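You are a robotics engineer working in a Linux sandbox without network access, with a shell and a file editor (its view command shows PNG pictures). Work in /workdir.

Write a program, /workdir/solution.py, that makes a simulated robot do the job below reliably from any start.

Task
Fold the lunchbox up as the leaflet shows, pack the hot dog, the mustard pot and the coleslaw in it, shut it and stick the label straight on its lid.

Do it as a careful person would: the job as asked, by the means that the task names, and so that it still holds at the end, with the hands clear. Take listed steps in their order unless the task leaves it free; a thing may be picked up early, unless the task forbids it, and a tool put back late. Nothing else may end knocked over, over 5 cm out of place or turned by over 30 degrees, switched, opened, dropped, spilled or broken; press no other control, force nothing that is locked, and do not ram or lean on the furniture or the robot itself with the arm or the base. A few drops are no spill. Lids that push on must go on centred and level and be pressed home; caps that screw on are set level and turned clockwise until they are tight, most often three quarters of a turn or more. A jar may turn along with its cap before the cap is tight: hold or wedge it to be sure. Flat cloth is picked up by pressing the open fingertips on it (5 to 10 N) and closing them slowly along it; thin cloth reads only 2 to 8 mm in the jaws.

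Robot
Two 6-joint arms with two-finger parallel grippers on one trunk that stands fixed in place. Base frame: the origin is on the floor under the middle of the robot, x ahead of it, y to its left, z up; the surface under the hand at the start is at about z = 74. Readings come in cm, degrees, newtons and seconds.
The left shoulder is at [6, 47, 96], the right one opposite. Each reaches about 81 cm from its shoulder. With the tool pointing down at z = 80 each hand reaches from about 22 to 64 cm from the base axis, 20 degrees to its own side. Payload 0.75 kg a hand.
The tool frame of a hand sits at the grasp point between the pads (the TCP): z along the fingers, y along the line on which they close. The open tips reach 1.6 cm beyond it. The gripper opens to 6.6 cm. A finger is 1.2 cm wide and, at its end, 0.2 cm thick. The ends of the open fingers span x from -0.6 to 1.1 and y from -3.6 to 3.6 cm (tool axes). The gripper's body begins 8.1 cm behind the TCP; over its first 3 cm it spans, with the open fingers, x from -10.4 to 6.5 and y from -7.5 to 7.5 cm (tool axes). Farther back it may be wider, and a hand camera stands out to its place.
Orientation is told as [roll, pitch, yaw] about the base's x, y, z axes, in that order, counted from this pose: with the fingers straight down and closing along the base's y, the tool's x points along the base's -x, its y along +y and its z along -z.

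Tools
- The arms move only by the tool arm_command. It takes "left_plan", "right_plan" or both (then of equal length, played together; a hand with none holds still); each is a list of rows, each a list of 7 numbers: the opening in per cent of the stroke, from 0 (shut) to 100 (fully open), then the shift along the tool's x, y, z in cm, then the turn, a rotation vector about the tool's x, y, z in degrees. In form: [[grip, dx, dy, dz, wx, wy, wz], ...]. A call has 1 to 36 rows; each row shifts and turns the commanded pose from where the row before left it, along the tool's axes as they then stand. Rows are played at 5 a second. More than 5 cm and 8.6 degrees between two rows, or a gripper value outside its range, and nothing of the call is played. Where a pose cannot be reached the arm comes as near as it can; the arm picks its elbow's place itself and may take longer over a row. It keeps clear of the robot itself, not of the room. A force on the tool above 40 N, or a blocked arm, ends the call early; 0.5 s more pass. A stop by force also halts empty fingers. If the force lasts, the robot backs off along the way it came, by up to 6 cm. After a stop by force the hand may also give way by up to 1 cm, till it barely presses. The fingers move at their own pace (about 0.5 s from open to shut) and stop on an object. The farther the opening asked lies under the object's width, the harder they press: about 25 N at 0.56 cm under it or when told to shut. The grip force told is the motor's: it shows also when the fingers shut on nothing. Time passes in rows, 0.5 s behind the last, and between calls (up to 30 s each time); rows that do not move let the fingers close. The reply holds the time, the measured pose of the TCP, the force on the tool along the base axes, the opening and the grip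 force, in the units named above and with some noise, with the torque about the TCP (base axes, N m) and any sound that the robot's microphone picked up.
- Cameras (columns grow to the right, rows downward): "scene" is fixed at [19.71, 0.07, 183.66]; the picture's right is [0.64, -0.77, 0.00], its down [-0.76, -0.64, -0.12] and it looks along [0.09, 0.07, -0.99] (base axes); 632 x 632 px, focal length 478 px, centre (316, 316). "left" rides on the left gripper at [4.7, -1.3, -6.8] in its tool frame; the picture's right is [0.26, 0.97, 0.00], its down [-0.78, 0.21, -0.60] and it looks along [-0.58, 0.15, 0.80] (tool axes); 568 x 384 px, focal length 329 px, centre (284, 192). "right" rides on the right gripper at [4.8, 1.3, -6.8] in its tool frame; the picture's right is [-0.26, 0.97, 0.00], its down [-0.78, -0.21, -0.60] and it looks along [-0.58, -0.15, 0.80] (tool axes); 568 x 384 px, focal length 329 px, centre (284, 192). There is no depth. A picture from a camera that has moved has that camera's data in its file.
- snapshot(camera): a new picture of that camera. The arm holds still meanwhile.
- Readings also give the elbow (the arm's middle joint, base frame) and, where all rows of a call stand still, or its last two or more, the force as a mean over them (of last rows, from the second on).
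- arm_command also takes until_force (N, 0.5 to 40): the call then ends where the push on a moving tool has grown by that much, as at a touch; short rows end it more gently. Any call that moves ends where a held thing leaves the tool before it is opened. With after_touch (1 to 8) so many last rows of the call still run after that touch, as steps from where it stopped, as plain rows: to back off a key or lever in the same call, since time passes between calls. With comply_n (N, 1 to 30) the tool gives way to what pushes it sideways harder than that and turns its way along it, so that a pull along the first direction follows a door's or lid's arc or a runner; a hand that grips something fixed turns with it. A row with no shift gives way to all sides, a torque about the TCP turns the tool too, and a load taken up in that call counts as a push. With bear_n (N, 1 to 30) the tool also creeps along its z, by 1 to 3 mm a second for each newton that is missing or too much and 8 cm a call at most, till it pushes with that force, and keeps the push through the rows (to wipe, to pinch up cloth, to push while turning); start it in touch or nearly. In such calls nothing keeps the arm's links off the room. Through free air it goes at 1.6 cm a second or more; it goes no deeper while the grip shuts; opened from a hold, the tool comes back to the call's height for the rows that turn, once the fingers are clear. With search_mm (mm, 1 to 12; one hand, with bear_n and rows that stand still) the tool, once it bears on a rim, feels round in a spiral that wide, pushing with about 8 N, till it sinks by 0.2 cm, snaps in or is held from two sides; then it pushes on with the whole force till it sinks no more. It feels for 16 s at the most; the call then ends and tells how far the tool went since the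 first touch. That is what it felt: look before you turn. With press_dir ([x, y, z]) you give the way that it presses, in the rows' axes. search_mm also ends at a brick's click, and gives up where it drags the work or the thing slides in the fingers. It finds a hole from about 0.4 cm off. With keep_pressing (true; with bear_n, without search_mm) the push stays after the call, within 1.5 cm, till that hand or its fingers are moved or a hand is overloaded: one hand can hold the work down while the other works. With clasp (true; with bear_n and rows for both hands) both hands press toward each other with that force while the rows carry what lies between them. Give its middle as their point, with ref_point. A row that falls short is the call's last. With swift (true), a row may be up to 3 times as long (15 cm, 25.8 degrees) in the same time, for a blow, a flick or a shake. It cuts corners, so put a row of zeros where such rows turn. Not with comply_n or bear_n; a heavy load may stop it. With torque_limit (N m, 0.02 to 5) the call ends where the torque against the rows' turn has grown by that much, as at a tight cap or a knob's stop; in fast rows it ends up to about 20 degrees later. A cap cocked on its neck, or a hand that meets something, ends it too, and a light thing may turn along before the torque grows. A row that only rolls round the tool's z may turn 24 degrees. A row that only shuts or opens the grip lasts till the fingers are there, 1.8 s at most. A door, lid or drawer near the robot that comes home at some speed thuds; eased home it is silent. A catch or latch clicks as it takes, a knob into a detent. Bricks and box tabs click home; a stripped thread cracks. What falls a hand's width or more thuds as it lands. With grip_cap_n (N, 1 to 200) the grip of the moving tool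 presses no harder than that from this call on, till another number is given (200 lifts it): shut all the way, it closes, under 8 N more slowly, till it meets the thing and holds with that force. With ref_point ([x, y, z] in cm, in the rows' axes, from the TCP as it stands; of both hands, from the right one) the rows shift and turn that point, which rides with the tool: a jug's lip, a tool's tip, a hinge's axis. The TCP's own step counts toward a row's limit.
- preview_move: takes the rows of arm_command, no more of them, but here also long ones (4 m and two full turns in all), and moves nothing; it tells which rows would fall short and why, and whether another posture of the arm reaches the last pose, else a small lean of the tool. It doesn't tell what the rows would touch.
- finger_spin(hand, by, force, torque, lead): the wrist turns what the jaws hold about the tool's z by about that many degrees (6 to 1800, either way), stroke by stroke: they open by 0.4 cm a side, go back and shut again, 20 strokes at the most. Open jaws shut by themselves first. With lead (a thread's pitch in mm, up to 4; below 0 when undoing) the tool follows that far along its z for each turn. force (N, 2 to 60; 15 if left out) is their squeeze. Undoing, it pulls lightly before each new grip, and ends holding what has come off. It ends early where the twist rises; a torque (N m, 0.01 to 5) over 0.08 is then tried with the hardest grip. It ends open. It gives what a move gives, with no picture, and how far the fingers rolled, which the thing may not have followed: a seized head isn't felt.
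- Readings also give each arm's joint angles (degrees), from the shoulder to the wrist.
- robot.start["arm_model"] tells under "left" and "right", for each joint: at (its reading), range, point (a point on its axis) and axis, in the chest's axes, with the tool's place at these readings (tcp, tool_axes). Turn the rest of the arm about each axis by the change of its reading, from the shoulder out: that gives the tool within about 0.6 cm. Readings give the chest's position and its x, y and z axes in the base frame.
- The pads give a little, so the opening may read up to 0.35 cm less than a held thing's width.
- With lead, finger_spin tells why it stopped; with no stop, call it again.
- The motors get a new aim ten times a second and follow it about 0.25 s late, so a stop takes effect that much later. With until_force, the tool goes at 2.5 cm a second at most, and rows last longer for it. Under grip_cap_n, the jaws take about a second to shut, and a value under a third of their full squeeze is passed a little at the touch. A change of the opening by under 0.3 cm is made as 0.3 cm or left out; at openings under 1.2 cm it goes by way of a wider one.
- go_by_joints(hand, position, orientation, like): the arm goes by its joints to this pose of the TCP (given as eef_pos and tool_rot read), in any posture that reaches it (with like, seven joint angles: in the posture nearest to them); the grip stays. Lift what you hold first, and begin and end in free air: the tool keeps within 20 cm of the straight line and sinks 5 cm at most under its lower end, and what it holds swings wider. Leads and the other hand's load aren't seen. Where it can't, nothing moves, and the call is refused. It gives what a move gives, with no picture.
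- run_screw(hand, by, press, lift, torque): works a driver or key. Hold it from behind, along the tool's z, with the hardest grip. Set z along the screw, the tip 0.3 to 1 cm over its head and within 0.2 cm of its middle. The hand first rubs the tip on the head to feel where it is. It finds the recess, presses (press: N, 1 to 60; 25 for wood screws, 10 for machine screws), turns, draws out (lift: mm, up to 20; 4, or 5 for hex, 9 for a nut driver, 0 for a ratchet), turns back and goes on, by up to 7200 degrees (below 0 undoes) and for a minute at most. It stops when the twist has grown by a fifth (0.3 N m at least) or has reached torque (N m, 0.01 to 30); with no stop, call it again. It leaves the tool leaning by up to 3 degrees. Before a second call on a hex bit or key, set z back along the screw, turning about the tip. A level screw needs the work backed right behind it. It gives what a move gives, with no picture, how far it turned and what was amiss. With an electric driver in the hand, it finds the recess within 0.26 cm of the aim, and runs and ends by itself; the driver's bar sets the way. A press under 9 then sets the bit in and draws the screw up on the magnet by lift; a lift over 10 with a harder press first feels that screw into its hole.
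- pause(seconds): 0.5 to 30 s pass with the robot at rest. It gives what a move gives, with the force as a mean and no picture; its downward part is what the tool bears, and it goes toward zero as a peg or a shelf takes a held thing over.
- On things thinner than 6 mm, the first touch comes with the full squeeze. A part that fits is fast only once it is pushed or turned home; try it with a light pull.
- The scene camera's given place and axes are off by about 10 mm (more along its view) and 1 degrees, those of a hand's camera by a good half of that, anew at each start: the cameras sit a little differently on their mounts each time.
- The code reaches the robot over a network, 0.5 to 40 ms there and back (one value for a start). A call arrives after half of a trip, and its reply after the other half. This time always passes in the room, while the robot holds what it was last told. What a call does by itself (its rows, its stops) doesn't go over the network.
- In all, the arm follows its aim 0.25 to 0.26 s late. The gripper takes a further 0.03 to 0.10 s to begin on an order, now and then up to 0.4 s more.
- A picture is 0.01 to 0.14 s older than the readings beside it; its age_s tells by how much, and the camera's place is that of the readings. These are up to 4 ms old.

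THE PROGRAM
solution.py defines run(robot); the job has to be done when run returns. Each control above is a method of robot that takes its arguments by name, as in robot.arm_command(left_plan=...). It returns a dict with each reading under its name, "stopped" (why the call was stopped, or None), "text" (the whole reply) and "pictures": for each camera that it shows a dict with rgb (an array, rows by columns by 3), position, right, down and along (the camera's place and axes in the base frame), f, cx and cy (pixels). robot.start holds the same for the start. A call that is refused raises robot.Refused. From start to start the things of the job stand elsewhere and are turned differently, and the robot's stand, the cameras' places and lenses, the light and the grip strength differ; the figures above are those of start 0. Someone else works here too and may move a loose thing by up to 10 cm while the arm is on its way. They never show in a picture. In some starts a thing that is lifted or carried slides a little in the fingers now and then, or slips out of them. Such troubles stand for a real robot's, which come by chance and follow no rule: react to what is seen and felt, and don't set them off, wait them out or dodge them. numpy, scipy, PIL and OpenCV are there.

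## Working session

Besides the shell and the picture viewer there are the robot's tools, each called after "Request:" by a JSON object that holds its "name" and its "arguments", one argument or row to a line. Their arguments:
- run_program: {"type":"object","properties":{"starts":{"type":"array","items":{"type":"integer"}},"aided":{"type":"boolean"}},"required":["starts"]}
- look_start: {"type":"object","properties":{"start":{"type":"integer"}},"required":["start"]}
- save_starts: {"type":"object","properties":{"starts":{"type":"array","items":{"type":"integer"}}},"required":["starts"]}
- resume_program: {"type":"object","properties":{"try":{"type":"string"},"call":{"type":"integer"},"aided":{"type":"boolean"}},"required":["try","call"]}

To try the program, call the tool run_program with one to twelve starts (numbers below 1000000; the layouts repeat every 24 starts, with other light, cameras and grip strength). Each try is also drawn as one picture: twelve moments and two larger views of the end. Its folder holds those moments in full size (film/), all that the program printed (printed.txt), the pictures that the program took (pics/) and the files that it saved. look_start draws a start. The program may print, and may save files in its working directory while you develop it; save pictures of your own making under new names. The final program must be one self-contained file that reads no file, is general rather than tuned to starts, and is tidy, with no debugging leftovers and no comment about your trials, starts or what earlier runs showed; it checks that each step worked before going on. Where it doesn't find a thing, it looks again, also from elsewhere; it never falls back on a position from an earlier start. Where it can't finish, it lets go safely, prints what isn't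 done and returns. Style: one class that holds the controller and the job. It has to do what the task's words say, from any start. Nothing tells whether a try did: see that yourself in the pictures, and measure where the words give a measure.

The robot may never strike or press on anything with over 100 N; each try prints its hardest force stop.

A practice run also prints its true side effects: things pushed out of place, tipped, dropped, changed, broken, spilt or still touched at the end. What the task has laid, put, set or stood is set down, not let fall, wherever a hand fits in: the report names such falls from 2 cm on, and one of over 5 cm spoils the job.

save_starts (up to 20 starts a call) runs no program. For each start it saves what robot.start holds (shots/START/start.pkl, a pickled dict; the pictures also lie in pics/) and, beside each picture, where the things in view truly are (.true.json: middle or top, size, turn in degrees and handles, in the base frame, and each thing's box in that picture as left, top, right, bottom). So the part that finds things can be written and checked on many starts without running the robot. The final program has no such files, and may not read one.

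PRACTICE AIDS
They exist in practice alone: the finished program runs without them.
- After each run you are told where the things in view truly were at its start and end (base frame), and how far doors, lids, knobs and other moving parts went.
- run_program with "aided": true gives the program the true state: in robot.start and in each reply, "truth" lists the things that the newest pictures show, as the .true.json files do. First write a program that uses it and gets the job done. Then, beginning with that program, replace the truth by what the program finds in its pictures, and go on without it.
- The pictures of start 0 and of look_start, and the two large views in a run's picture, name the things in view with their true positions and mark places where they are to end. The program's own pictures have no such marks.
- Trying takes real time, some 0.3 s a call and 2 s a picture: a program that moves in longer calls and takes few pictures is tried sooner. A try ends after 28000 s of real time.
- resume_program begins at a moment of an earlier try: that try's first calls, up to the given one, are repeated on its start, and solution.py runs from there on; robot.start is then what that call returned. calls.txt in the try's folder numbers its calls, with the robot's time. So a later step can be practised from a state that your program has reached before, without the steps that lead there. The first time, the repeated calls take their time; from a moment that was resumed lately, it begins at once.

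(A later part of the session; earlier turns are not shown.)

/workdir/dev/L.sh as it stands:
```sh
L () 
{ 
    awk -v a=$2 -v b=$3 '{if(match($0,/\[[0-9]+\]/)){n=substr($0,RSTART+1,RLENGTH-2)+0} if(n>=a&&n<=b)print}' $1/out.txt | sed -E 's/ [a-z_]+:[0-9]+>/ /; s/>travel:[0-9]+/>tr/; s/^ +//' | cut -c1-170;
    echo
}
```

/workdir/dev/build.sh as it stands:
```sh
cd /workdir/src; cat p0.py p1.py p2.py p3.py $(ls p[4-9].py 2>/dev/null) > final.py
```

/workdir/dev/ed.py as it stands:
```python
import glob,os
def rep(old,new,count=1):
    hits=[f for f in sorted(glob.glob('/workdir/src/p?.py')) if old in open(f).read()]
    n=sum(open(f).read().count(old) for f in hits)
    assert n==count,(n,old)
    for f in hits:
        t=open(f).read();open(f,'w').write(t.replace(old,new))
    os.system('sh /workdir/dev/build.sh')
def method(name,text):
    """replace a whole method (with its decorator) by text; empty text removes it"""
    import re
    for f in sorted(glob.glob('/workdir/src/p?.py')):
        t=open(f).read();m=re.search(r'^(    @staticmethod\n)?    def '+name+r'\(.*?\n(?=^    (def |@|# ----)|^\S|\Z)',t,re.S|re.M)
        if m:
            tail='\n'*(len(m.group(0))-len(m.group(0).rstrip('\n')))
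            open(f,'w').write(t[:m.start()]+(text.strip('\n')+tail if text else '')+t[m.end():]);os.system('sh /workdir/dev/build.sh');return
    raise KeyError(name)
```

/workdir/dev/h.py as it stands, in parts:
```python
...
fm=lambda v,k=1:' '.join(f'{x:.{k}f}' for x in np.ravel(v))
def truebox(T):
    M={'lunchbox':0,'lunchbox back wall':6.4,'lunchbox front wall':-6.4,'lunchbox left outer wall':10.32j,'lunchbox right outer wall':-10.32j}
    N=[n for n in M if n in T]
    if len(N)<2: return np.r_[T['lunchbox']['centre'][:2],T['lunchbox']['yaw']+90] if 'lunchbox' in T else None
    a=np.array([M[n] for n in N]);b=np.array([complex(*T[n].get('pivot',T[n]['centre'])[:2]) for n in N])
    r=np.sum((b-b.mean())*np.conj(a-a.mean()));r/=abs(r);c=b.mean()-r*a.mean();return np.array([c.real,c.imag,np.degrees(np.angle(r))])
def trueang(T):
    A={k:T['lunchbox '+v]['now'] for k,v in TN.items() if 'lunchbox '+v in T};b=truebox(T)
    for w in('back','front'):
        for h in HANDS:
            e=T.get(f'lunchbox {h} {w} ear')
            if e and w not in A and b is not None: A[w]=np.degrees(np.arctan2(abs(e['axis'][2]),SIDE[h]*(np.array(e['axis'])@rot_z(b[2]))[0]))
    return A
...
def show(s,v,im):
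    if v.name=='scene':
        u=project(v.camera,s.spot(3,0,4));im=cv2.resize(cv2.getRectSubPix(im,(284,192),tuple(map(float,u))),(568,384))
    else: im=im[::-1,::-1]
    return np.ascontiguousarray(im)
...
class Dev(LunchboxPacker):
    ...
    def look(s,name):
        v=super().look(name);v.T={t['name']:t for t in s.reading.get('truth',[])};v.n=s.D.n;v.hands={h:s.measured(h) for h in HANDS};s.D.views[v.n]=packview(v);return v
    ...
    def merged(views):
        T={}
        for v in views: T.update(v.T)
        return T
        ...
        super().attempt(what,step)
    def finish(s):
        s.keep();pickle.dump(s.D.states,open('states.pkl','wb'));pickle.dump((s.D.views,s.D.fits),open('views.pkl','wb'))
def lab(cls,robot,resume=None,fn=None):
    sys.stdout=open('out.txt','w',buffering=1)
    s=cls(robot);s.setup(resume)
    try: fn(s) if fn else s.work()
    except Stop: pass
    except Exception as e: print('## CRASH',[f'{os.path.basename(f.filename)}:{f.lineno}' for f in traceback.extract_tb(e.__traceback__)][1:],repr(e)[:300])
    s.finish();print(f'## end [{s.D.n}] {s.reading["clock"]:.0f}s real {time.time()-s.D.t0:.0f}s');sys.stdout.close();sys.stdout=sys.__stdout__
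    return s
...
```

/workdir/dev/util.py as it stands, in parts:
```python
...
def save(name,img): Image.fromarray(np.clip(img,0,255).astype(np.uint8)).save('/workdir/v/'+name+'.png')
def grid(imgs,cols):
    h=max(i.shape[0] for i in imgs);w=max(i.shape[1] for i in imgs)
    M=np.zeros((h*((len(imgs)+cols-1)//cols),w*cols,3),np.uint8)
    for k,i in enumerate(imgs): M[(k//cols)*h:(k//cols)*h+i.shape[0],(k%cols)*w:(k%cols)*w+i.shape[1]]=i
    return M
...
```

```bash
cd /workdir/dev; python3 - <<'EOF'
from ed import *
t=open('h.py').read()
t=t.replace("""    def finish(s):
""","""    watch=();cams=('scene',);every=1
    def move(s,ways,speed=12.0,dwell=0,**kw):
        st=[f for f in traceback.extract_stack() if f.name in s.watch]
        if not st: return super().move(ways,speed,dwell,**kw)
        n=max(map(len,ways.values()))
        for k in range(0,n,s.every):
            super().move({h:w[min(k,len(w)-1):k+s.every] for h,w in ways.items()},speed,dwell*(k+s.every>=n),**kw);s.see(f'{st[-1].lineno}.{k}')
    def see(s,tag,cams=None):
        V=[s.look(c) for c in cams or s.cams];T=s.merged(V);A=trueang(T);old=getattr(s.D,'told',{});ch={k:v for k,v in A.items() if abs(v-old.get(k,s.angles[k]))>2.5};s.D.told={**old,**ch};b=truebox(T)
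        print(f'% {tag}','' if b is None else fm(b+s.shift-s.box),' '.join(f'{SH[k]}={v:.0f}' for k,v in ch.items()))
        for v in V[:getattr(s,'shown',1)]:
            im=show(s,v,v.rgb);cv2.putText(im,tag,(4,24),0,.9,(0,200,0),2);s.D.shots=getattr(s.D,'shots',[])+[im]
        return T
    def finish(s):
        if hasattr(s.D,'shots'):
            n=len(s.D.shots);M=grid(s.D.shots,int(np.ceil(n**.5)));k=min(.8,(.8e6/M.shape[0]/M.shape[1])**.5);Image.fromarray(M).save('see.png');Image.fromarray(cv2.resize(M,None,fx=k,fy=k,interpolation=cv2.INTER_AREA)).save('/workdir/v/see.png')
""")
open('h.py','w').write(t)
EOF
cat > /workdir/dev/mk.sh <<'EOF'
# mk.sh RUN CALL 'class body lines'
cat > /workdir/solution.py <<EOT
import sys; sys.path.insert(0,'/workdir/dev')
from h import *
class X(Dev):
    use=('box','food','label')
    def until(s,what): return s.tries[what]>=2
$3
def run(robot): lab(X,robot,$( [ -n "$1" ] && echo "('$1',$2)" || echo None ))
EOT
EOF
sh mk.sh 083_start14 321 "    watch=('fold_wing',);cams=('scene','right','left');shown=2;every=2
    def until(s,what): return s.tries['fold the right wing']>=1
    def hold_box(s,*a):
        w=s.watch;s.watch=();super().hold_box(*a);s.watch=w"
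```

```text
(no output)
```

Request:
{"name": "resume_program", "arguments": {
  "try": "083_start14",
  "call": 321,
  "aided": true
}}

```text
start 14: the program ran to its end; ended at 629 s after 48 calls; force stops 0; side effects: lunch box front is still touched; picture: runs/085_start14/film.png
truly, at the start (base frame, cm): lunchbox middle [25.2, 5.8, 74.1], turned -87.0 degrees; hot dog middle [36.4, 40.1, 75.8], turned -82.0 degrees; lunchbox inside top [25.6, 5.9, 74.3], turned -87.0 degrees; mustard pot middle [46.4, 46.5, 75.3], turned -58.0 degrees; coleslaw middle [50.8, 29.3, 75.7], turned 95.0 degrees; label middle [43.5, -25.8, 81.5], turned -85.0 degrees; lunchbox right outer wall middle [25.8, -7.6, 74.1], turned to 0.0 degrees (shut 90.0, open 0.0); lunchbox right back ear middle [35.2, -6.6, 74.1], turned to 0.0 degrees (shut 90.0, open 0.0); lunchbox right wall top middle [26.0, -11.1, 74.1], turned to 0.0 degrees (shut 90.0, open 0.0); lunchbox back wall middle [34.7, 6.3, 74.1], turned to -0.0 degrees (shut 90.0, open 0.0); lunchbox right inner wall middle [26.1, -14.6, 74.1], turned to 0.0 degrees (shut 90.0, open 0.0); lunchbox left inner wall middle [24.2, 26.2, 74.1], turned to 0.0 degrees (shut 90.0, open 0.0); lunchbox right lid wing middle [44.8, -4.8, 74.1], turned to 0.0 degrees (shut 90.0, open 0.0); lunchbox left wall top middle [24.4, 22.8, 74.1], turned to 0.0 degrees (shut 90.0, open 0.0); lunchbox left back ear middle [34.0, 19.1, 74.1], turned to 0.0 degrees (shut 90.0, open 0.0); lunchbox lid middle [44.1, 6.7, 74.1], turned to -0.0 degrees (shut 90.0, open 0.0)
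truly, at the end (base frame, cm): lunchbox middle [38.1, 5.2, 74.1], turned -91.0 degrees; hot dog middle [41.2, 6.3, 76.1], turned 90.0 degrees; lunchbox inside top [38.5, 5.2, 74.3], turned -91.0 degrees; mustard pot middle [35.9, 1.5, 75.6], turned -57.0 degrees; coleslaw middle [36.0, 9.0, 76.0], turned 95.0 degrees; label middle [43.5, -25.8, 81.5], turned -85.0 degrees; lunchbox front wall middle [31.7, 5.3, 77.3], turned to 90.0 degrees (shut 90.0, open 0.0); lunchbox left wall top middle [38.2, 15.3, 80.5], turned to 80.8 degrees (shut 90.0, open 0.0); lunchbox left inner wall middle [38.2, 14.9, 77.5], turned to 98.4 degrees (shut 90.0, open 0.0); lunchbox left outer wall middle [38.2, 15.6, 77.3], turned to 89.6 degrees (shut 90.0, open 0.0); lunchbox back wall middle [44.5, 5.2, 77.3], turned to 90.2 degrees (shut 90.0, open 0.0); lunchbox left lid wing middle [44.2, 16.7, 86.8], turned to 7.2 degrees (shut 90.0, open 0.0); lunchbox lid middle [44.4, 5.2, 86.7], turned to 0.6 degrees (shut 90.0, open 0.0); lunchbox right inner wall middle [38.0, -4.4, 77.4], turned to 96.8 degrees (shut 90.0, open 0.0); lunchbox right wall top middle [38.0, -4.8, 80.5], turned to 82.5 degrees (shut 90.0, open 0.0); lunchbox tuck flap middle [44.2, 5.2, 95.7], turned to 0.1 degrees (shut 90.0, open 0.0)
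truly, parts that move: lunchbox right outer wall turns from 90 (shut) to 0 (open) degrees: 0 at the start, 0 to 90.4 on the way, 89.6 at the end; lunchbox right back ear turns from 90 (shut) to 0 (open) degrees: 0 at the start, -19.7 to 146.5 on the way, 89.6 at the end; lunchbox right wall top turns from 90 (shut) to 0 (open) degrees: 0 at the start, 0 to 99.2 on the way, 82.5 at the end; lunchbox back wall turns from 90 (shut) to 0 (open) degrees: -0 at the start, -0 to 144.7 on the way, 90.2 at the end; lunchbox right inner wall turns from 90 (shut) to 0 (open) degrees: 0 at the start, -0.1 to 110 on the way, 96.8 at the end; lunchbox left inner wall turns from 90 (shut) to 0 (open) degrees: 0 at the start, 0 to 110.5 on the way, 98.4 at the end; lunchbox right lid wing turns from 90 (shut) to 0 (open) degrees: 0 at the start, -37.3 to 155.8 on the way, 92.3 at the end; lunchbox left wall top turns from 90 (shut) to 0 (open) degrees: 0 at the start, 0 to 98.2 on the way, 80.8 at the end
```

```bash
cd /workdir/runs; . ../dev/L.sh; L 085_start14 328 400
```

```text
* fit[328] q0.45 true(37.9 5.8 -0.1) err(-0.0 0.0 -0.5) 
[329] 601.2 travel:593 R(11.8 -19.7 11.6) e(-0 -1 1) F(-15 -4 4) g5.40
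[330] 602.6 fold_wing:1539 R(11.7 -11.6 11.4) e(-1 -0 -1) F(-15 -7 5) g5.40
% 1539.0 0.0 -0.1 -0.3 rW=-16
[334] 604.4 fold_wing:1540 R(8.1 -12.6 11.2) e(1 -1 -3) F(16 6 -7) g5.38
% 1540.0 -0.2 -0.4 -1.6 Lid=4 rW=5
[338] 605.9 fold_wing:1540 R(5.7 -12.6 11.3) e(4 -4 -2) F(15 4 -7) g5.38
% 1540.2 -0.3 -0.5 -2.2 Lid=7 rW=30
[342] 607.1 fold_wing:1540 R(4.3 -11.4 11.2) e(3 -4 -3) F(13 4 -8) g5.38
% 1540.4 -0.3 -0.4 -2.0 rW=62
[346] 608.3 fold_wing:1540 R(4.7 -9.8 11.2) e(1 -4 -3) F(10 4 -8) g5.40
% 1540.6 -0.1 -0.2 -0.5 Lid=3 rW=88
[350] 609.9 fold_wing:1540 R(5.3 -7.7 11.5) e(2 -2 -0) F(-8 -9 4) g3.51
% 1540.8 0.2 -0.0 1.0 rW=118
[354] 611.6 fold_wing:1540 R(6.6 -6.0 11.4) e(2 -2 -1) F(-9 -10 4) g1.81
% 1540.10 0.4 0.1 2.2 Lid=-1 rW=154
[359] 621.5 fold_wing:1542 R(4.7 -8.2 11.4) e(-1 -1 -1) F(10 8 -7) g3.88
% 1542.0 0.1 -0.3 -0.6 rW=112
[363] 623.7 fold_wing:1542 R(4.2 -18.0 11.3) e(-2 -0 -2) F(9 6 -8) g5.45
% 1542.2 0.1 -0.3 -0.5 rW=92
[367] 628.7 survey:921>tr R(-5.7 -12.4 26.0) e(-2 -0 0) F(1 0 -7) g6.37
* fit[369] q0.44 true(38.0 5.6 -0.6) err(0.1 0.2 0.2) Lid=1
## [369] 629s fold the left wing
## end [369] 629s real 70s
```

View /workdir/v/see.png

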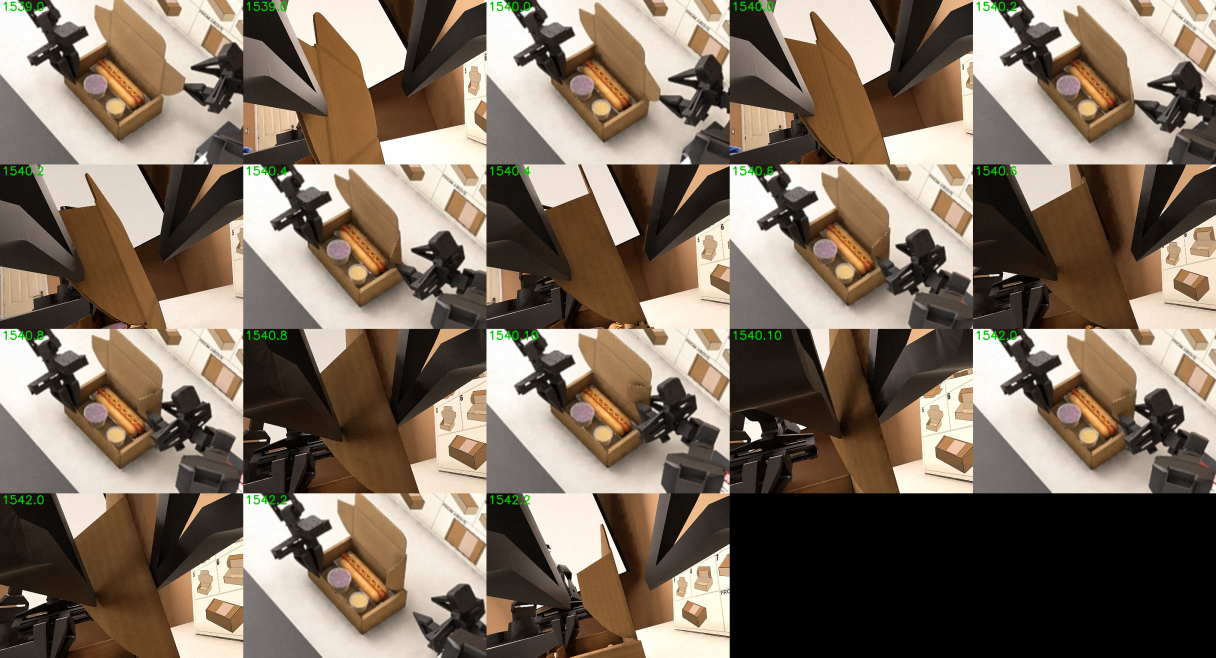

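```bash
cd /workdir; wc -l src/*.py; cat src/p0.py src/p1.py
```

```text
  1740 src/final.py
   348 src/p0.py
   250 src/p1.py
   310 src/p2.py
   104 src/p3.py
   459 src/p4.py
   269 src/p5.py
  3480 total
"""Fold the lunchbox, pack it, shut it and label it.

Units are cm, degrees and newtons. The box frame lies on the table under the middle of the box's floor,
with x toward the lid's hinge and y to the left. A place is (x, y, yaw) in the base frame.
"""
import heapq
import itertools
import re
from collections import Counter, namedtuple
from functools import partial
from types import SimpleNamespace

import cv2
import numpy as np
from scipy.ndimage import minimum_filter1d
from scipy.optimize import least_squares
from scipy.spatial import ConvexHull, cKDTree
from scipy.spatial.transform import Rotation

# p is the middle between the ends of the fingers; push is a force that the hand is to exert there.
Pose = namedtuple('Pose', 'p R gap push')
Block = namedtuple('Block', 'centre R size radius')
Panel = namedtuple('Panel', 'parent pivot axis outline')

HANDS = ('left', 'right')
SIDE = {'left': 1, 'right': -1}
OTHER = {'left': 'right', 'right': 'left'}
TABLE = 74.0
UP = np.array([0.0, 0.0, 1.0])
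ZERO = np.zeros(3)

SHOULDER = {hand: np.array([6.0, 47.0 * SIDE[hand], 96.0]) for hand in HANDS}
UPPER_ARM, FOREARM, HAND_LENGTH, CRANK = 30.59, 30.0, 19.97, 11.24
JOINT_RANGE = np.array([[-172, 172], [-101, 67], [25, 175], [-172, 172], [-102, 123], [-172, 172]])
JOINT_SIGN = {'left': np.array([-1, 1, 1, -1, 1, -1]), 'right': np.ones(6)}
JOINT_GIVE = np.array([.3, .25, .18, .5, .6, 1.0])  # degrees per N m
STROKE = 6.6
TIP = np.array([0.4, 0.0, 1.6])
CAMERA = {hand: np.array([4.75, -1.27 * SIDE[hand], -6.81]) for hand in HANDS}
GAZE = {hand: np.array([-.448, .11 * SIDE[hand], .887]) for hand in HANDS}  # between the fingertips

FOOD = {'hot dog': (16.6, 5.4, 3.6), 'coleslaw': (5.6, 5.6, 3.4), 'mustard pot': (4.4, 4.4, 2.7)}
# x and y at which each is set down in the box, and the hand's azimuth and tilt there
PACKING = {'hot dog': (-.2, 0, 90, -15), 'coleslaw': (-2.25, 3.6, 0, 14), 'mustard pot': (-2, -4, 0, 14)}
WALL, LID, LABEL_HEIGHT, LABEL_Y = 6.45, 12.5, 7.5, -2.0

# Places to which the box is brought so that both arms reach what they have to.
BLANK_PLACE = np.array([30.2, 6.6, 0])
WALL_PLACE = np.array([41.0, 7, 0])
PACKING_PLACE = np.array([38.0, 12, 0])
LID_PLACE = np.array([38.0, 6, 0])

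FURNITURE = {
    'table': Block(np.array([40, 0, TABLE - 10]), np.eye(3), np.array([200, 300, 20]), 0),
    'stand': Block(np.array([-1, 0, 82.3]), np.eye(3), np.array([38.6, 132, 2.4]), 0),
    'leaflet': Block(np.array([71.5, 5, 86]), Rotation.from_euler('y', .35).as_matrix(), np.array([6, 46, 32]), 0),
}


def sin(angle):
    return np.sin(np.radians(angle))


def cos(angle):
    return np.cos(np.radians(angle))


def rot_x(angle):
    c, s = cos(angle), sin(angle)
    return np.array([[1, 0, 0], [0, c, -s], [0, s, c]])


def rot_y(angle):
    c, s = cos(angle), sin(angle)
    return np.array([[c, 0, s], [0, 1, 0], [-s, 0, c]])


def rot_z(angle):
    c, s = cos(angle), sin(angle)
    return np.array([[c, -s, 0], [s, c, 0], [0, 0, 1]])


def rot_vector(vector):
    return Rotation.from_rotvec(vector, degrees=True).as_matrix()


def turn_between(first, second):
    return Rotation.from_matrix(first.T @ second).as_rotvec(degrees=True)


def norm(vector):
    return np.linalg.norm(vector, axis=-1)


def aim(azimuth, tilt, roll=0):
    """Tool axes for fingers that point toward the azimuth, tilted from straight down."""
    return rot_z(azimuth) @ rot_y(180 - tilt) @ rot_z(roll)


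def to_world(place, points):
    return np.asarray(points) @ rot_z(place[2]).T + [place[0], place[1], TABLE]


def to_local(place, points):
    return (np.asarray(points) - [place[0], place[1], TABLE]) @ rot_z(place[2])


def pose_at(point, R, gap=0.0, finger=0, push=ZERO):
    """The pose that has one fingertip (finger = 1 or -1), or the middle of both (0), at the point."""
    return Pose(np.asarray(point) - finger * R[:, 1] * (gap / 2 + .1), R, gap, push)


def shifted(pose, shift=ZERO, gap=None, push=ZERO):
    return Pose(pose.p + shift, pose.R, pose.gap if gap is None else gap, push)


def raised(pose, height, gap=None):
    return shifted(pose, height * UP, gap)


def pressed(pose, force):
    return shifted(pose, push=-force * UP)


def blend(a, b, share):
    return Pose(a.p + (b.p - a.p) * share, a.R @ rot_vector(turn_between(a.R, b.R) * share),
                a.gap + (b.gap - a.gap) * share, a.push + (b.push - a.push) * share)


def arm_chain(hand, joints):
    """The TCP, the tool axes, and a point on and the direction of each joint's axis."""
    waist = rot_z(joints[0])
    elbow = SHOULDER[hand] + waist @ rot_y(joints[1] + CRANK)[:, 2] * UPPER_ARM
    forearm = waist @ rot_y(joints[1] + joints[2]) @ rot_z(joints[3])
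    wrist = elbow + forearm[:, 2] * FOREARM
    R = forearm @ rot_y(joints[4]) @ rot_z(joints[5])
    points = np.array([SHOULDER[hand], SHOULDER[hand], elbow, wrist, wrist, wrist])
    axes = np.array([UP, waist[:, 1], waist[:, 1], forearm[:, 2], forearm[:, 1], R[:, 2]])
    return wrist + R[:, 2] * HAND_LENGTH, R, points, axes


def forward(hand, joints):
    return arm_chain(hand, joints)[:2]


def inverse(hand, tcp, R):
    wrist = tcp - R[:, 2] * HAND_LENGTH - SHOULDER[hand]
    reach = norm(wrist)
    if not 5 < reach < UPPER_ARM + FOREARM:
        raise ValueError(f'the {hand} arm cannot reach that far')
    waist = np.degrees(np.arctan2(wrist[1], wrist[0]))
    shoulder = np.degrees(np.arctan2(norm(wrist[:2]), wrist[2]) - np.arccos(
        (UPPER_ARM ** 2 + reach ** 2 - FOREARM ** 2) / (2 * UPPER_ARM * reach))) - CRANK
    elbow = 180 + CRANK - np.degrees(np.arccos(
        (UPPER_ARM ** 2 + FOREARM ** 2 - reach ** 2) / (2 * UPPER_ARM * FOREARM)))
    rest = (rot_z(waist) @ rot_y(shoulder + elbow)).T @ R
    return np.r_[waist, shoulder, elbow, np.degrees([np.arctan2(rest[1, 2], rest[0, 2]),
                                                     np.arccos(np.clip(rest[2, 2], -1, 1)),
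                                                     np.arctan2(rest[2, 1], -rest[2, 0])])]


def arm_statics(hand, joints):
    """The TCP's lever about each joint, and the torque of the arm's weight on it (N m)."""
    tcp, R, points, axes = arm_chain(hand, joints)
    shoulder, elbow, wrist = points[1:4]
    torque = np.zeros(6)
    for last, mass, centre in ((2, .8, .3 * shoulder + .7 * elbow), (3, .75, .4 * elbow + .6 * wrist),
                               (6, .9, wrist + 7 * R[:, 2] - 1.2 * R[:, 0])):
        torque[:last] -= mass * .0981 * np.cross(axes, centre - points)[:last, 2]
    return np.cross(axes, tcp - points), torque


def lattice(*axes):
    return np.stack(np.meshgrid(*axes, indexing='ij'), -1).reshape(-1, len(axes)).astype(float)


def wire_frame(corners):
    """Points along the edges of a convex body."""
    edges = {pair for face in ConvexHull(corners).simplices for pair in itertools.combinations(sorted(face), 2)}
    points = [np.linspace(corners[a], corners[b], 2 + int(norm(corners[a] - corners[b]) / 1.8)) for a, b in edges]
    return np.unique(np.vstack(points).round(2), axis=0)


def hand_shape(hand):
    """Points on the gripper, seen from the fingertips, how they move with the opening, and its parts."""
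    finger = np.vstack([lattice((-.1, .9), (0, .2), (1.6,)), lattice((-1.9, 2.4), (.3, 2.7), (-4.3,)),
                        lattice((-2.8, 2.6), (0, 4.1), (-7.6,))])
    parts = [(finger, 1), (finger * [1, -1, 1], -1),
             (lattice((-3.2, 2.6), (-7.5, 7.5), (-8.3, -11.5)), 0),
             (lattice((-3, 3), (-3.5, 3.5), (-11.5, -22)), 0),
             (lattice((-2.1, 2.1), (-2.1, 2.1), (-1.5, 1.3)) @ rot_y(25).T + [-8, 0, -11], 0),
             (lattice((-6.5, -3), (-1.3, 1.3), (-11.5, -13.5)), 0),
             (lattice((4.2, 6.5), (-1.1, 1.1), (-6.5, -9.5)) - [0, 1.4 * SIDE[hand], 0], 0)]
    wires = [(wire_frame(corners) - TIP, side) for corners, side in parts]
    return (np.vstack([wire for wire, _ in wires]),
            np.vstack([np.tile([0, side / 2, 0], (len(wire), 1)) for wire, side in wires]),
            np.cumsum([len(wire) for wire, _ in wires[:-1]]))


HAND_SHAPE = {hand: hand_shape(hand) for hand in HANDS}


def hand_points(hand, pose):
    points, opening, _ = HAND_SHAPE[hand]
    return (points + opening * pose.gap) @ pose.R.T + pose.p


def block_at(place, size, foot=0.0, radius=0.0):
    return Block(to_world(place, [0, 0, foot + size[2] / 2]), rot_z(place[2]), np.array(size), radius)


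def block_distance(block, points):
    """The least signed distance of the points from a block with rounded upright edges."""
    over = abs((points - block.centre) @ block.R) - block.size / 2
    if block.radius:
        flat = over[:, :2] + block.radius
        over = np.c_[norm(np.maximum(flat, 0)) + np.minimum(flat.max(1), 0) - block.radius, over[:, 2]]
    return (norm(np.maximum(over, 0)) + np.minimum(over.max(1), 0)).min()


def block_rim(block):
    rim = lattice(np.linspace(-1, 1, 9), np.linspace(-1, 1, 5), (0,))
    rim = rim[abs(rim).max(1) == 1]
    if block.radius:
        rim /= norm(rim)[:, None]
    return rim * block.size / 2 @ block.R.T + block.centre


def food_block(name, place):
    return block_at(place, FOOD[name], radius=0 if name == 'hot dog' else FOOD[name][0] / 2)


def blank_panels():
    """The panels of the flat blank, parents first. Each folds up about its axis through its pivot."""
    def across(*half):
        return [*half, *((x, -y) for x, y in half[::-1])]

    panels = {
        'floor': Panel(None, (0, 0), (0, 0), across((6.4, 10.32), (-6.4, 10.32))),
        'front': Panel('floor', (-6.4, 0), (0, 1), across((-6.4, 10), (-12.7, 10))),
        'back': Panel('floor', (6.4, 0), (0, -1), across((12.7, 10), (6.4, 10))),
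        'lid': Panel('back', (12.7, 0), (0, -1), across((25.2, 9.2), (12.7, 9.2))),
        'flap': Panel('lid', (25.2, 0), (0, -1), across((30.9, 6.5), (30.25, 8.05), (28.7, 8.7), (25.2, 8.7))),
    }
    for hand, side in SIDE.items():
        for name, parent, outline in (
                ('front ear', 'front', [(-6.7, 10), (-6.9, 15.9), (-11, 15.9), (-12.3, 13.4), (-12.5, 10)]),
                ('back ear', 'back', [(12.5, 10), (12.3, 13.4), (11, 15.9), (6.9, 15.9), (6.7, 10)]),
                ('outer', 'floor', [(6.5, 10.32), (6.5, 16.62), (-6.5, 16.62), (-6.5, 10.32)]),
                ('top', f'{hand} outer', [(6.2, 16.62), (6.2, 17.32), (-6.2, 17.32), (-6.2, 16.62)]),
                ('inner', f'{hand} top', [(6.15, 17.32), (5.85, 23.4), (-5.85, 23.4), (-6.15, 17.32)]),
                ('wing', 'lid', [(24.5, 9.2), (22.7, 14.55), (18.6, 14.55), (16.27, 13.35), (13.96, 11.34),
                                 (13, 9.2)])):
            outline = [(x, side * y) for x, y in outline][::side]
            panels[f'{hand} {name}'] = Panel(parent, (0, outline[0][1]), (side, 0), outline)
    return panels


PANELS = blank_panels()


def panel_marks(name):
    """Sample points on a panel's face and edges, and the half planes that bound it."""
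    def on_hinge(panel, *ends):
        return panel.parent and all(abs((end - panel.pivot) @ panel.axis[::-1]) < .01 for end in ends)

    corners = np.array(PANELS[name].outline, float)
    sides = np.roll(corners, -1, 0) - corners
    normals = sides[:, ::-1] * [1, -1] / norm(sides)[:, None]
    bounds = (normals * corners).sum(1)
    low, size = corners.min(0), np.ptp(corners, axis=0)
    counts = np.ceil(size / 1.6)
    face = low + (lattice(*map(np.arange, counts)) + .5) * size / counts
    face = face[(face @ normals.T < bounds).all(1)]
    rim = []
    for start, side in zip(corners, sides):
        if not any(on_hinge(child, start, start + side) for child in PANELS.values() if child.parent == name):
            count = int(np.ceil(norm(side)))
            crease = bool(on_hinge(PANELS[name], start, start + side))
            rim += [[*(start + side * (k + .5) / count), 0, *(side / count), 0, crease] for k in range(count)]
    rim = np.reshape(rim, (-1, 7))
    return SimpleNamespace(face=np.c_[face, np.zeros(len(face))], area=np.prod(size / counts),
                           rim=rim[:, :3], along=rim[:, 3:6], crease=rim[:, 6] > 0,
                           normals=normals, bounds=bounds, middle=np.r_[low + size / 2, 0], size=np.r_[size, .3])


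MARKS = {name: panel_marks(name) for name in PANELS}


def panel_frames(angles):
    """Each panel's rotation and shift from the flat blank into the box frame."""
    frames = {}
    for name, panel in PANELS.items():
        angle = angles.get(name, 0.0)
        if panel.parent:
            R, shift = frames[panel.parent]
            pivot = np.r_[panel.pivot, 0]
            fold = rot_x(panel.axis[0] * angle) if panel.axis[0] else rot_y(panel.axis[1] * angle)
        else:
            R, shift, pivot, fold = np.eye(3), .15 * UP, np.array([-6.4, 0, 0]), rot_y(-angle)
        frames[name] = R @ fold, shift + R @ (pivot - fold @ pivot)
    return frames


def blank_outline():
    """Points and outward normals along those edges of the flat blank that border on the table."""
    lines = [[(30.9, 0), (30.9, 6.5), (30.6, 7.63), (29.82, 8.42), (28.7, 8.7), (25.3, 8.7)],
             [(24.5, 9.3), (22.7, 14.55), (18.6, 14.55), (17.4, 14.0), (16.27, 13.35), (15.07, 12.39),
              (13.96, 11.34), (13.4, 10.35)],
             [(12.5, 10.4), (12.3, 13.4), (11.0, 15.9), (6.9, 15.9)],
             [(6.15, 17.3), (5.85, 23.4), (4.6, 23.4)], [(2.2, 23.4), (-2.2, 23.4)],
             [(-4.6, 23.4), (-5.85, 23.4), (-6.15, 17.3)],
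             [(-6.9, 15.9), (-11, 15.9), (-12.3, 13.4), (-12.5, 10.2)], [(-12.7, 9.9), (-12.7, 1.3)]]
    rows = []
    for line in map(np.array, lines):
        for start, side in zip(line, np.diff(line, axis=0)):
            count = max(1, int(norm(side) / .5))
            normal = side[::-1] * [1, -1] / norm(side)
            rows += [[*(start + side * (k + .5) / count), 0, *normal, 0] for k in range(count)]
    rows = np.vstack([rows, np.array(rows) * [1, -1, 1, 1, -1, 1]])
    return rows[:, :3], rows[:, 3:]


OUTLINE, OUTWARD = blank_outline()


def ramp(values, low, high):
    return np.clip((values - low) / (high - low), 0, 1)


def blur(image, sigma):
    return cv2.GaussianBlur(image, (0, 0), sigma)


def grow(image, pixels):
    return cv2.dilate(image, np.ones((2 * round(pixels) + 1,) * 2, np.uint8))


def project(camera, points):
    local = (points - camera.position) @ camera.R
    return local[..., :2] / np.maximum(local[..., 2:], .01) * camera.focal + camera.centre


def sample(image, pixels):
    pixels = np.clip(pixels, -9, 9999).astype(np.float32)
    return cv2.remap(image, pixels[..., 0], pixels[..., 1], cv2.INTER_LINEAR)


class LunchboxPacker:
    """The controller of the two arms, the eyes, and the job."""

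    def __init__(self, robot):
        self.robot = robot
        self.reading = robot.start
        self.offset = {hand: np.zeros(6) for hand in HANDS}
        self.mount = {hand: np.zeros(7) for hand in HANDS}
        self.scene_camera = None
        self.command = {hand: self.joints(hand) for hand in HANDS}
        self.wanted = {hand: self.joints(hand) for hand in HANDS}
        self.lead = {hand: np.zeros(6) for hand in HANDS}
        self.bias = {hand: np.zeros(6) for hand in HANDS}
        self.goal = {hand: self.measured(hand) for hand in HANDS}
        self.clicks = 0
        self.box = None
        self.angles = dict.fromkeys(PANELS, 0.0)
        self.unsure = {}
        self.hold = None
        self.carried = None
        self.food = {}
        self.label = None
        self.done = set()
        self.tries = Counter()

    # ---- Arm control

    def call(self, name, **arguments):
        try:
            reply = getattr(self.robot, name)(**arguments)
        except self.robot.Refused as refusal:
            raise RuntimeError(f'{name} was refused: {refusal}') from refusal
        if 'left_eef_pos' in reply:
            self.reading = reply
        self.clicks += sum(line.count('click') for line in reply['text'].splitlines() if 'heard' in line)
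        return reply

    def joints(self, hand):
        """The joint readings, sharpened by the finer reading of the TCP."""
        joints = np.delete(self.reading[f'{hand}_joint angles'], 2) * JOINT_SIGN[hand]
        miss = self.reading[f'{hand}_eef_pos'] - forward(hand, joints)[0]
        joints[:3] += np.degrees(np.linalg.lstsq(arm_statics(hand, joints)[0][:3].T, miss, rcond=.05)[0])
        return joints

    def pose_of(self, hand, joints, gap):
        tcp, R = forward(hand, joints + self.offset[hand])
        return pose_at(tcp + R @ TIP, R, gap)

    def measured(self, hand):
        return self.pose_of(hand, self.joints(hand), self.reading[f'{hand}_finger_gap'])

    def solve(self, hand, pose):
        """The joint readings at which the hand has the pose, leaning it off a stretched wrist."""
        joints = inverse(hand, pose.p - pose.R @ TIP, pose.R)
        if joints[4] < 10 + self.offset[hand][4]:
            joints[4] = 10 + self.offset[hand][4]
            R = forward(hand, joints)[1]
            joints = inverse(hand, pose.p - R @ TIP, R)
        joints -= self.offset[hand]
        if (joints < JOINT_RANGE[:, 0]).any() or (joints > JOINT_RANGE[:, 1]).any():
            raise ValueError(f'the {hand} arm would be at the end of a joint')
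        return joints

    def drive(self, hand, pose):
        """The joint command that makes up for friction and sag and gives the pose's push."""
        joints = self.solve(hand, pose)
        levers, weight = arm_statics(hand, joints)
        friction = np.array([.17, .55 + .08 * abs(weight[1]), .45 + .035 * abs(weight[2]), .2, .3, .2])
        sag = weight * [0, .14, .12, .15, .3, 0] + [0, .22, 0, 0, -.1, 0]
        self.lead[hand] = np.clip(self.lead[hand] + 12 * (joints - self.wanted[hand]), -1, 1)
        self.wanted[hand] = joints
        return joints + self.lead[hand] * friction - sag + self.bias[hand] + JOINT_GIVE * (levers @ pose.push) / 100

    def anchor(self, hand, pose):
        """Command the pose outright, so that the relative rows that follow have a known origin."""
        joints = self.drive(hand, pose)
        tcp, R = forward(hand, joints)
        self.call('go_by_joints', hand=hand, position=tcp.tolist(),
                  orientation=Rotation.from_matrix(R * [-1, 1, -1]).as_euler('xyz', degrees=True).tolist(),
                  like=np.insert(joints * JOINT_SIGN[hand], 2, 0).tolist())
        self.command[hand] = joints
        self.goal[hand] = pose._replace(gap=self.goal[hand].gap)

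    def row(self, hand, pose):
        joints = self.drive(hand, pose)
        origin, axes = forward(hand, self.command[hand])
        tcp, R = forward(hand, joints)
        while norm(tcp - origin) > 4.9 or norm(turn_between(axes, R)) > 8.5:
            joints = .1 * self.command[hand] + .9 * joints
            tcp, R = forward(hand, joints)
        self.command[hand], self.goal[hand] = joints, pose
        return np.r_[np.clip(pose.gap / STROKE * 100, 0, 100), (tcp - origin) @ axes, turn_between(axes, R)].tolist()

    def play(self, tracks, **options):
        """Play a list of poses for each hand, one pose a row."""
        length = max(map(len, tracks.values()))
        tracks = {hand: track + track[-1:] * (length - len(track)) for hand, track in tracks.items()}
        first = restarts = 0
        while first < length:
            plans = {f'{hand}_plan': [self.row(hand, pose) for pose in track[first:first + 36]]
                     for hand, track in tracks.items()}
            reply = self.call('arm_command', **plans, **options)
            trouble = reply['stopped'] or ('out of reach' if 'out of reach' in reply['text'] else '')
            stop_row = re.search(r'row (\d+)', trouble)
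            if not trouble:
                first += 36
            elif 'left the tool' in trouble and restarts < 3:
                # Card that gives way between the fingers is reported like a lost grip.
                restarts += 1
                first = min(length, first + (int(stop_row.group(1)) if stop_row else 36)) - 1
                for hand in HANDS:
                    self.anchor(hand, tracks[hand][first] if hand in tracks else self.goal[hand])
            else:
                for hand in HANDS:
                    self.command[hand] = self.wanted[hand] = self.joints(hand)
                    self.goal[hand] = self.measured(hand)._replace(gap=self.goal[hand].gap)
                raise RuntimeError(trouble)

    def move(self, ways, speed=12.0, dwell=0, **options):
        """Move the hands together in straight lines through their lists of poses."""
        tracks = {hand: [] for hand in ways}
        start = {hand: self.goal[hand] for hand in ways}
        for leg in range(max(map(len, ways.values()))):
            end = {hand: way[min(leg, len(way) - 1)] for hand, way in ways.items()}
            rows = int(np.ceil(max(max(norm(end[hand].p - start[hand].p) / (.2 * speed),
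                                       norm(turn_between(start[hand].R, end[hand].R)) / 4.8,
                                       norm(end[hand].push - start[hand].push) / 5, .1) for hand in ways)))
            for hand in ways:
                tracks[hand] += [blend(start[hand], end[hand], (k + 1) / rows) for k in range(rows)]
            start = end
        for hand, track in tracks.items():
            for pose in track:
                self.solve(hand, pose)
        self.play({hand: track + track[-1:] * dwell for hand, track in tracks.items()}, **options)

    def go(self, hand, *way, **options):
        self.move({hand: way}, **options)

    def grip(self, hand, gap, **options):
        self.go(hand, self.goal[hand]._replace(gap=gap), dwell=3, **options)
        return self.measured(hand).gap

    def trim(self, hand):
        """Aim beyond the goal by as much as a load keeps the soft joints short of it."""
        self.bias[hand] = np.clip(self.bias[hand] + .8 * (self.wanted[hand] - self.joints(hand)), -2.5, 2.5)

    # ---- Getting about

    def surroundings(self, *without):
        """Everything that stands around the box, as blocks."""
        blocks = {**FURNITURE, **{name: food_block(name, place) for name, place in self.food.items()}}
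        if self.label is not None:
            middle = to_world(self.label, [2.66, 0, 0])
            blocks['feeder'] = block_at((*middle[:2], self.label[2]), (11.8, 12, LABEL_HEIGHT))
            blocks['label'] = block_at(self.label, (11.4, 7.6, .1), LABEL_HEIGHT)
        return [block for name, block in blocks.items() if name not in without]

    def card_blocks(self, place=None):
        place = self.box if place is None else place
        return [Block(to_world(place, R @ MARKS[name].middle + shift), rot_z(place[2]) @ R, MARKS[name].size, 0)
                for name, (R, shift) in panel_frames(self.angles).items()]

    def room(self, hand, pose, blocks):
        """How far (up to 4 cm) the hand would be from the blocks; far below zero if out of reach."""
        try:
            self.solve(hand, pose)
        except ValueError:
            return -99.0
        return self.clearance(hand_points(hand, pose), blocks)

    def strain(self, hand, pose):
        """Grows from 0 to 1 as the wrist is rolled to the end of its range."""
        return (abs(self.solve(hand, pose)[[3, 5]]).max() / JOINT_RANGE[5, 1]) ** 4

    @staticmethod
    def clearance(points, blocks):
        low, high = points.min(0), points.max(0)
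        return min([4.0] + [block_distance(block, points) for block in blocks if (
            abs(2 * block.centre - low - high) < abs(block.R) @ block.size + high - low + 8).all()])

    def sweep(self, hand, start, end):
        """The rows of a move that is straight in the joints."""
        first, last = self.solve(hand, start), self.solve(hand, end)
        rough = [forward(hand, joints) for joints in np.linspace(first, last, 7)]
        rows = 1 + int(6 * max(max(norm(b[0] - a[0]) / 3.2, norm(turn_between(a[1], b[1])) / 6)
                               for a, b in zip(rough, rough[1:])))
        return [self.pose_of(hand, first + (last - first) * share, start.gap + (end.gap - start.gap) * share)
                for share in np.linspace(0, 1, rows + 1)[1:-1]] + [end]

    def route(self, hand, end, other):
        """Rows to the pose that keep clear of all that is known and of the other hand's pose."""
        start = shifted(self.goal[hand])
        blocks = self.surroundings() + self.card_blocks()
        neighbour = cKDTree(hand_points(OTHER[hand], other))

        def clear(pose):
            points = hand_points(hand, pose)
            return min(self.clearance(points, blocks), neighbour.query(points, distance_upper_bound=6)[0].min() - 1.5)

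        def cost(track):
            shortfall = max(min(2, *(room - .2 + .15 * norm(pose.p - at.p) for at, room in ends)) - clear(pose)
                            for pose in track)
            return len(track) + 200 * max(0, shortfall)

        ends = [(pose, clear(pose)) for pose in (start, end)]
        outward = np.array([0, SIDE[hand], .4])
        nodes = [start, end, self.parked(hand)]
        for pose in (start, end):
            detours = (4 * UP, 9 * UP, 16 * UP, -6 * pose.R[:, 2], 7 * outward, 15 * outward,
                       [-5, 0, 7], [-5, 10 * SIDE[hand], 12], (TABLE + 32 - pose.p[2]) * UP)
            nodes += [node for node in map(partial(shifted, pose), detours) if self.room(hand, node, blocks) > 1]
        queue, ticket, reached = [(0, 0, 0, 0, None, [])], itertools.count(1), set()
        while True:
            _, _, spent, node, origin, rows = heapq.heappop(queue)
            if node in reached:
                continue
            ahead = norm(nodes[node].p - end.p) / 3.2
            if origin is not None:
                leg = self.sweep(hand, nodes[origin], nodes[node])
                spent += 2 + cost(leg + [blend(a, b, .5) for a, b in zip([nodes[origin]] + leg, leg)]) / 2
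                heapq.heappush(queue, (spent + ahead, next(ticket), spent, node, None, rows + leg))
            elif node == 1:
                return rows
            else:
                reached.add(node)
                for k, pose in enumerate(nodes):
                    least = sum(max(norm(a.p - b.p) / 3.2, norm(turn_between(a.R, b.R)) / 6)
                                for a, b in ((nodes[node], pose), (pose, end)))
                    heapq.heappush(queue, (spent + 1.3 * least + 5 * (k != 1), next(ticket), spent, k, node, rows))

    def travel(self, ends):
        """Bring the hands to their poses through free air, together where they stay well apart."""
        tracks, poses = {}, dict(self.goal)
        for hand, end in ends.items():
            tracks[hand] = self.route(hand, end, poses[OTHER[hand]])
            poses[hand] = end
        if len(tracks) == 2:
            for k in range(max(map(len, tracks.values()))):
                left, right = (hand_points(hand, tracks[hand][min(k, len(tracks[hand]) - 1)]) for hand in HANDS)
                if cKDTree(left).query(right, distance_upper_bound=5)[0].min() < 4:
                    for hand, track in tracks.items():
                        self.play({hand: track})
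                    return
        if tracks:
            self.play(tracks)

    @staticmethod
    def parked(hand):
        return pose_at([30, 44 * SIDE[hand], 98], aim(-25 * SIDE[hand], 10), STROKE)
```

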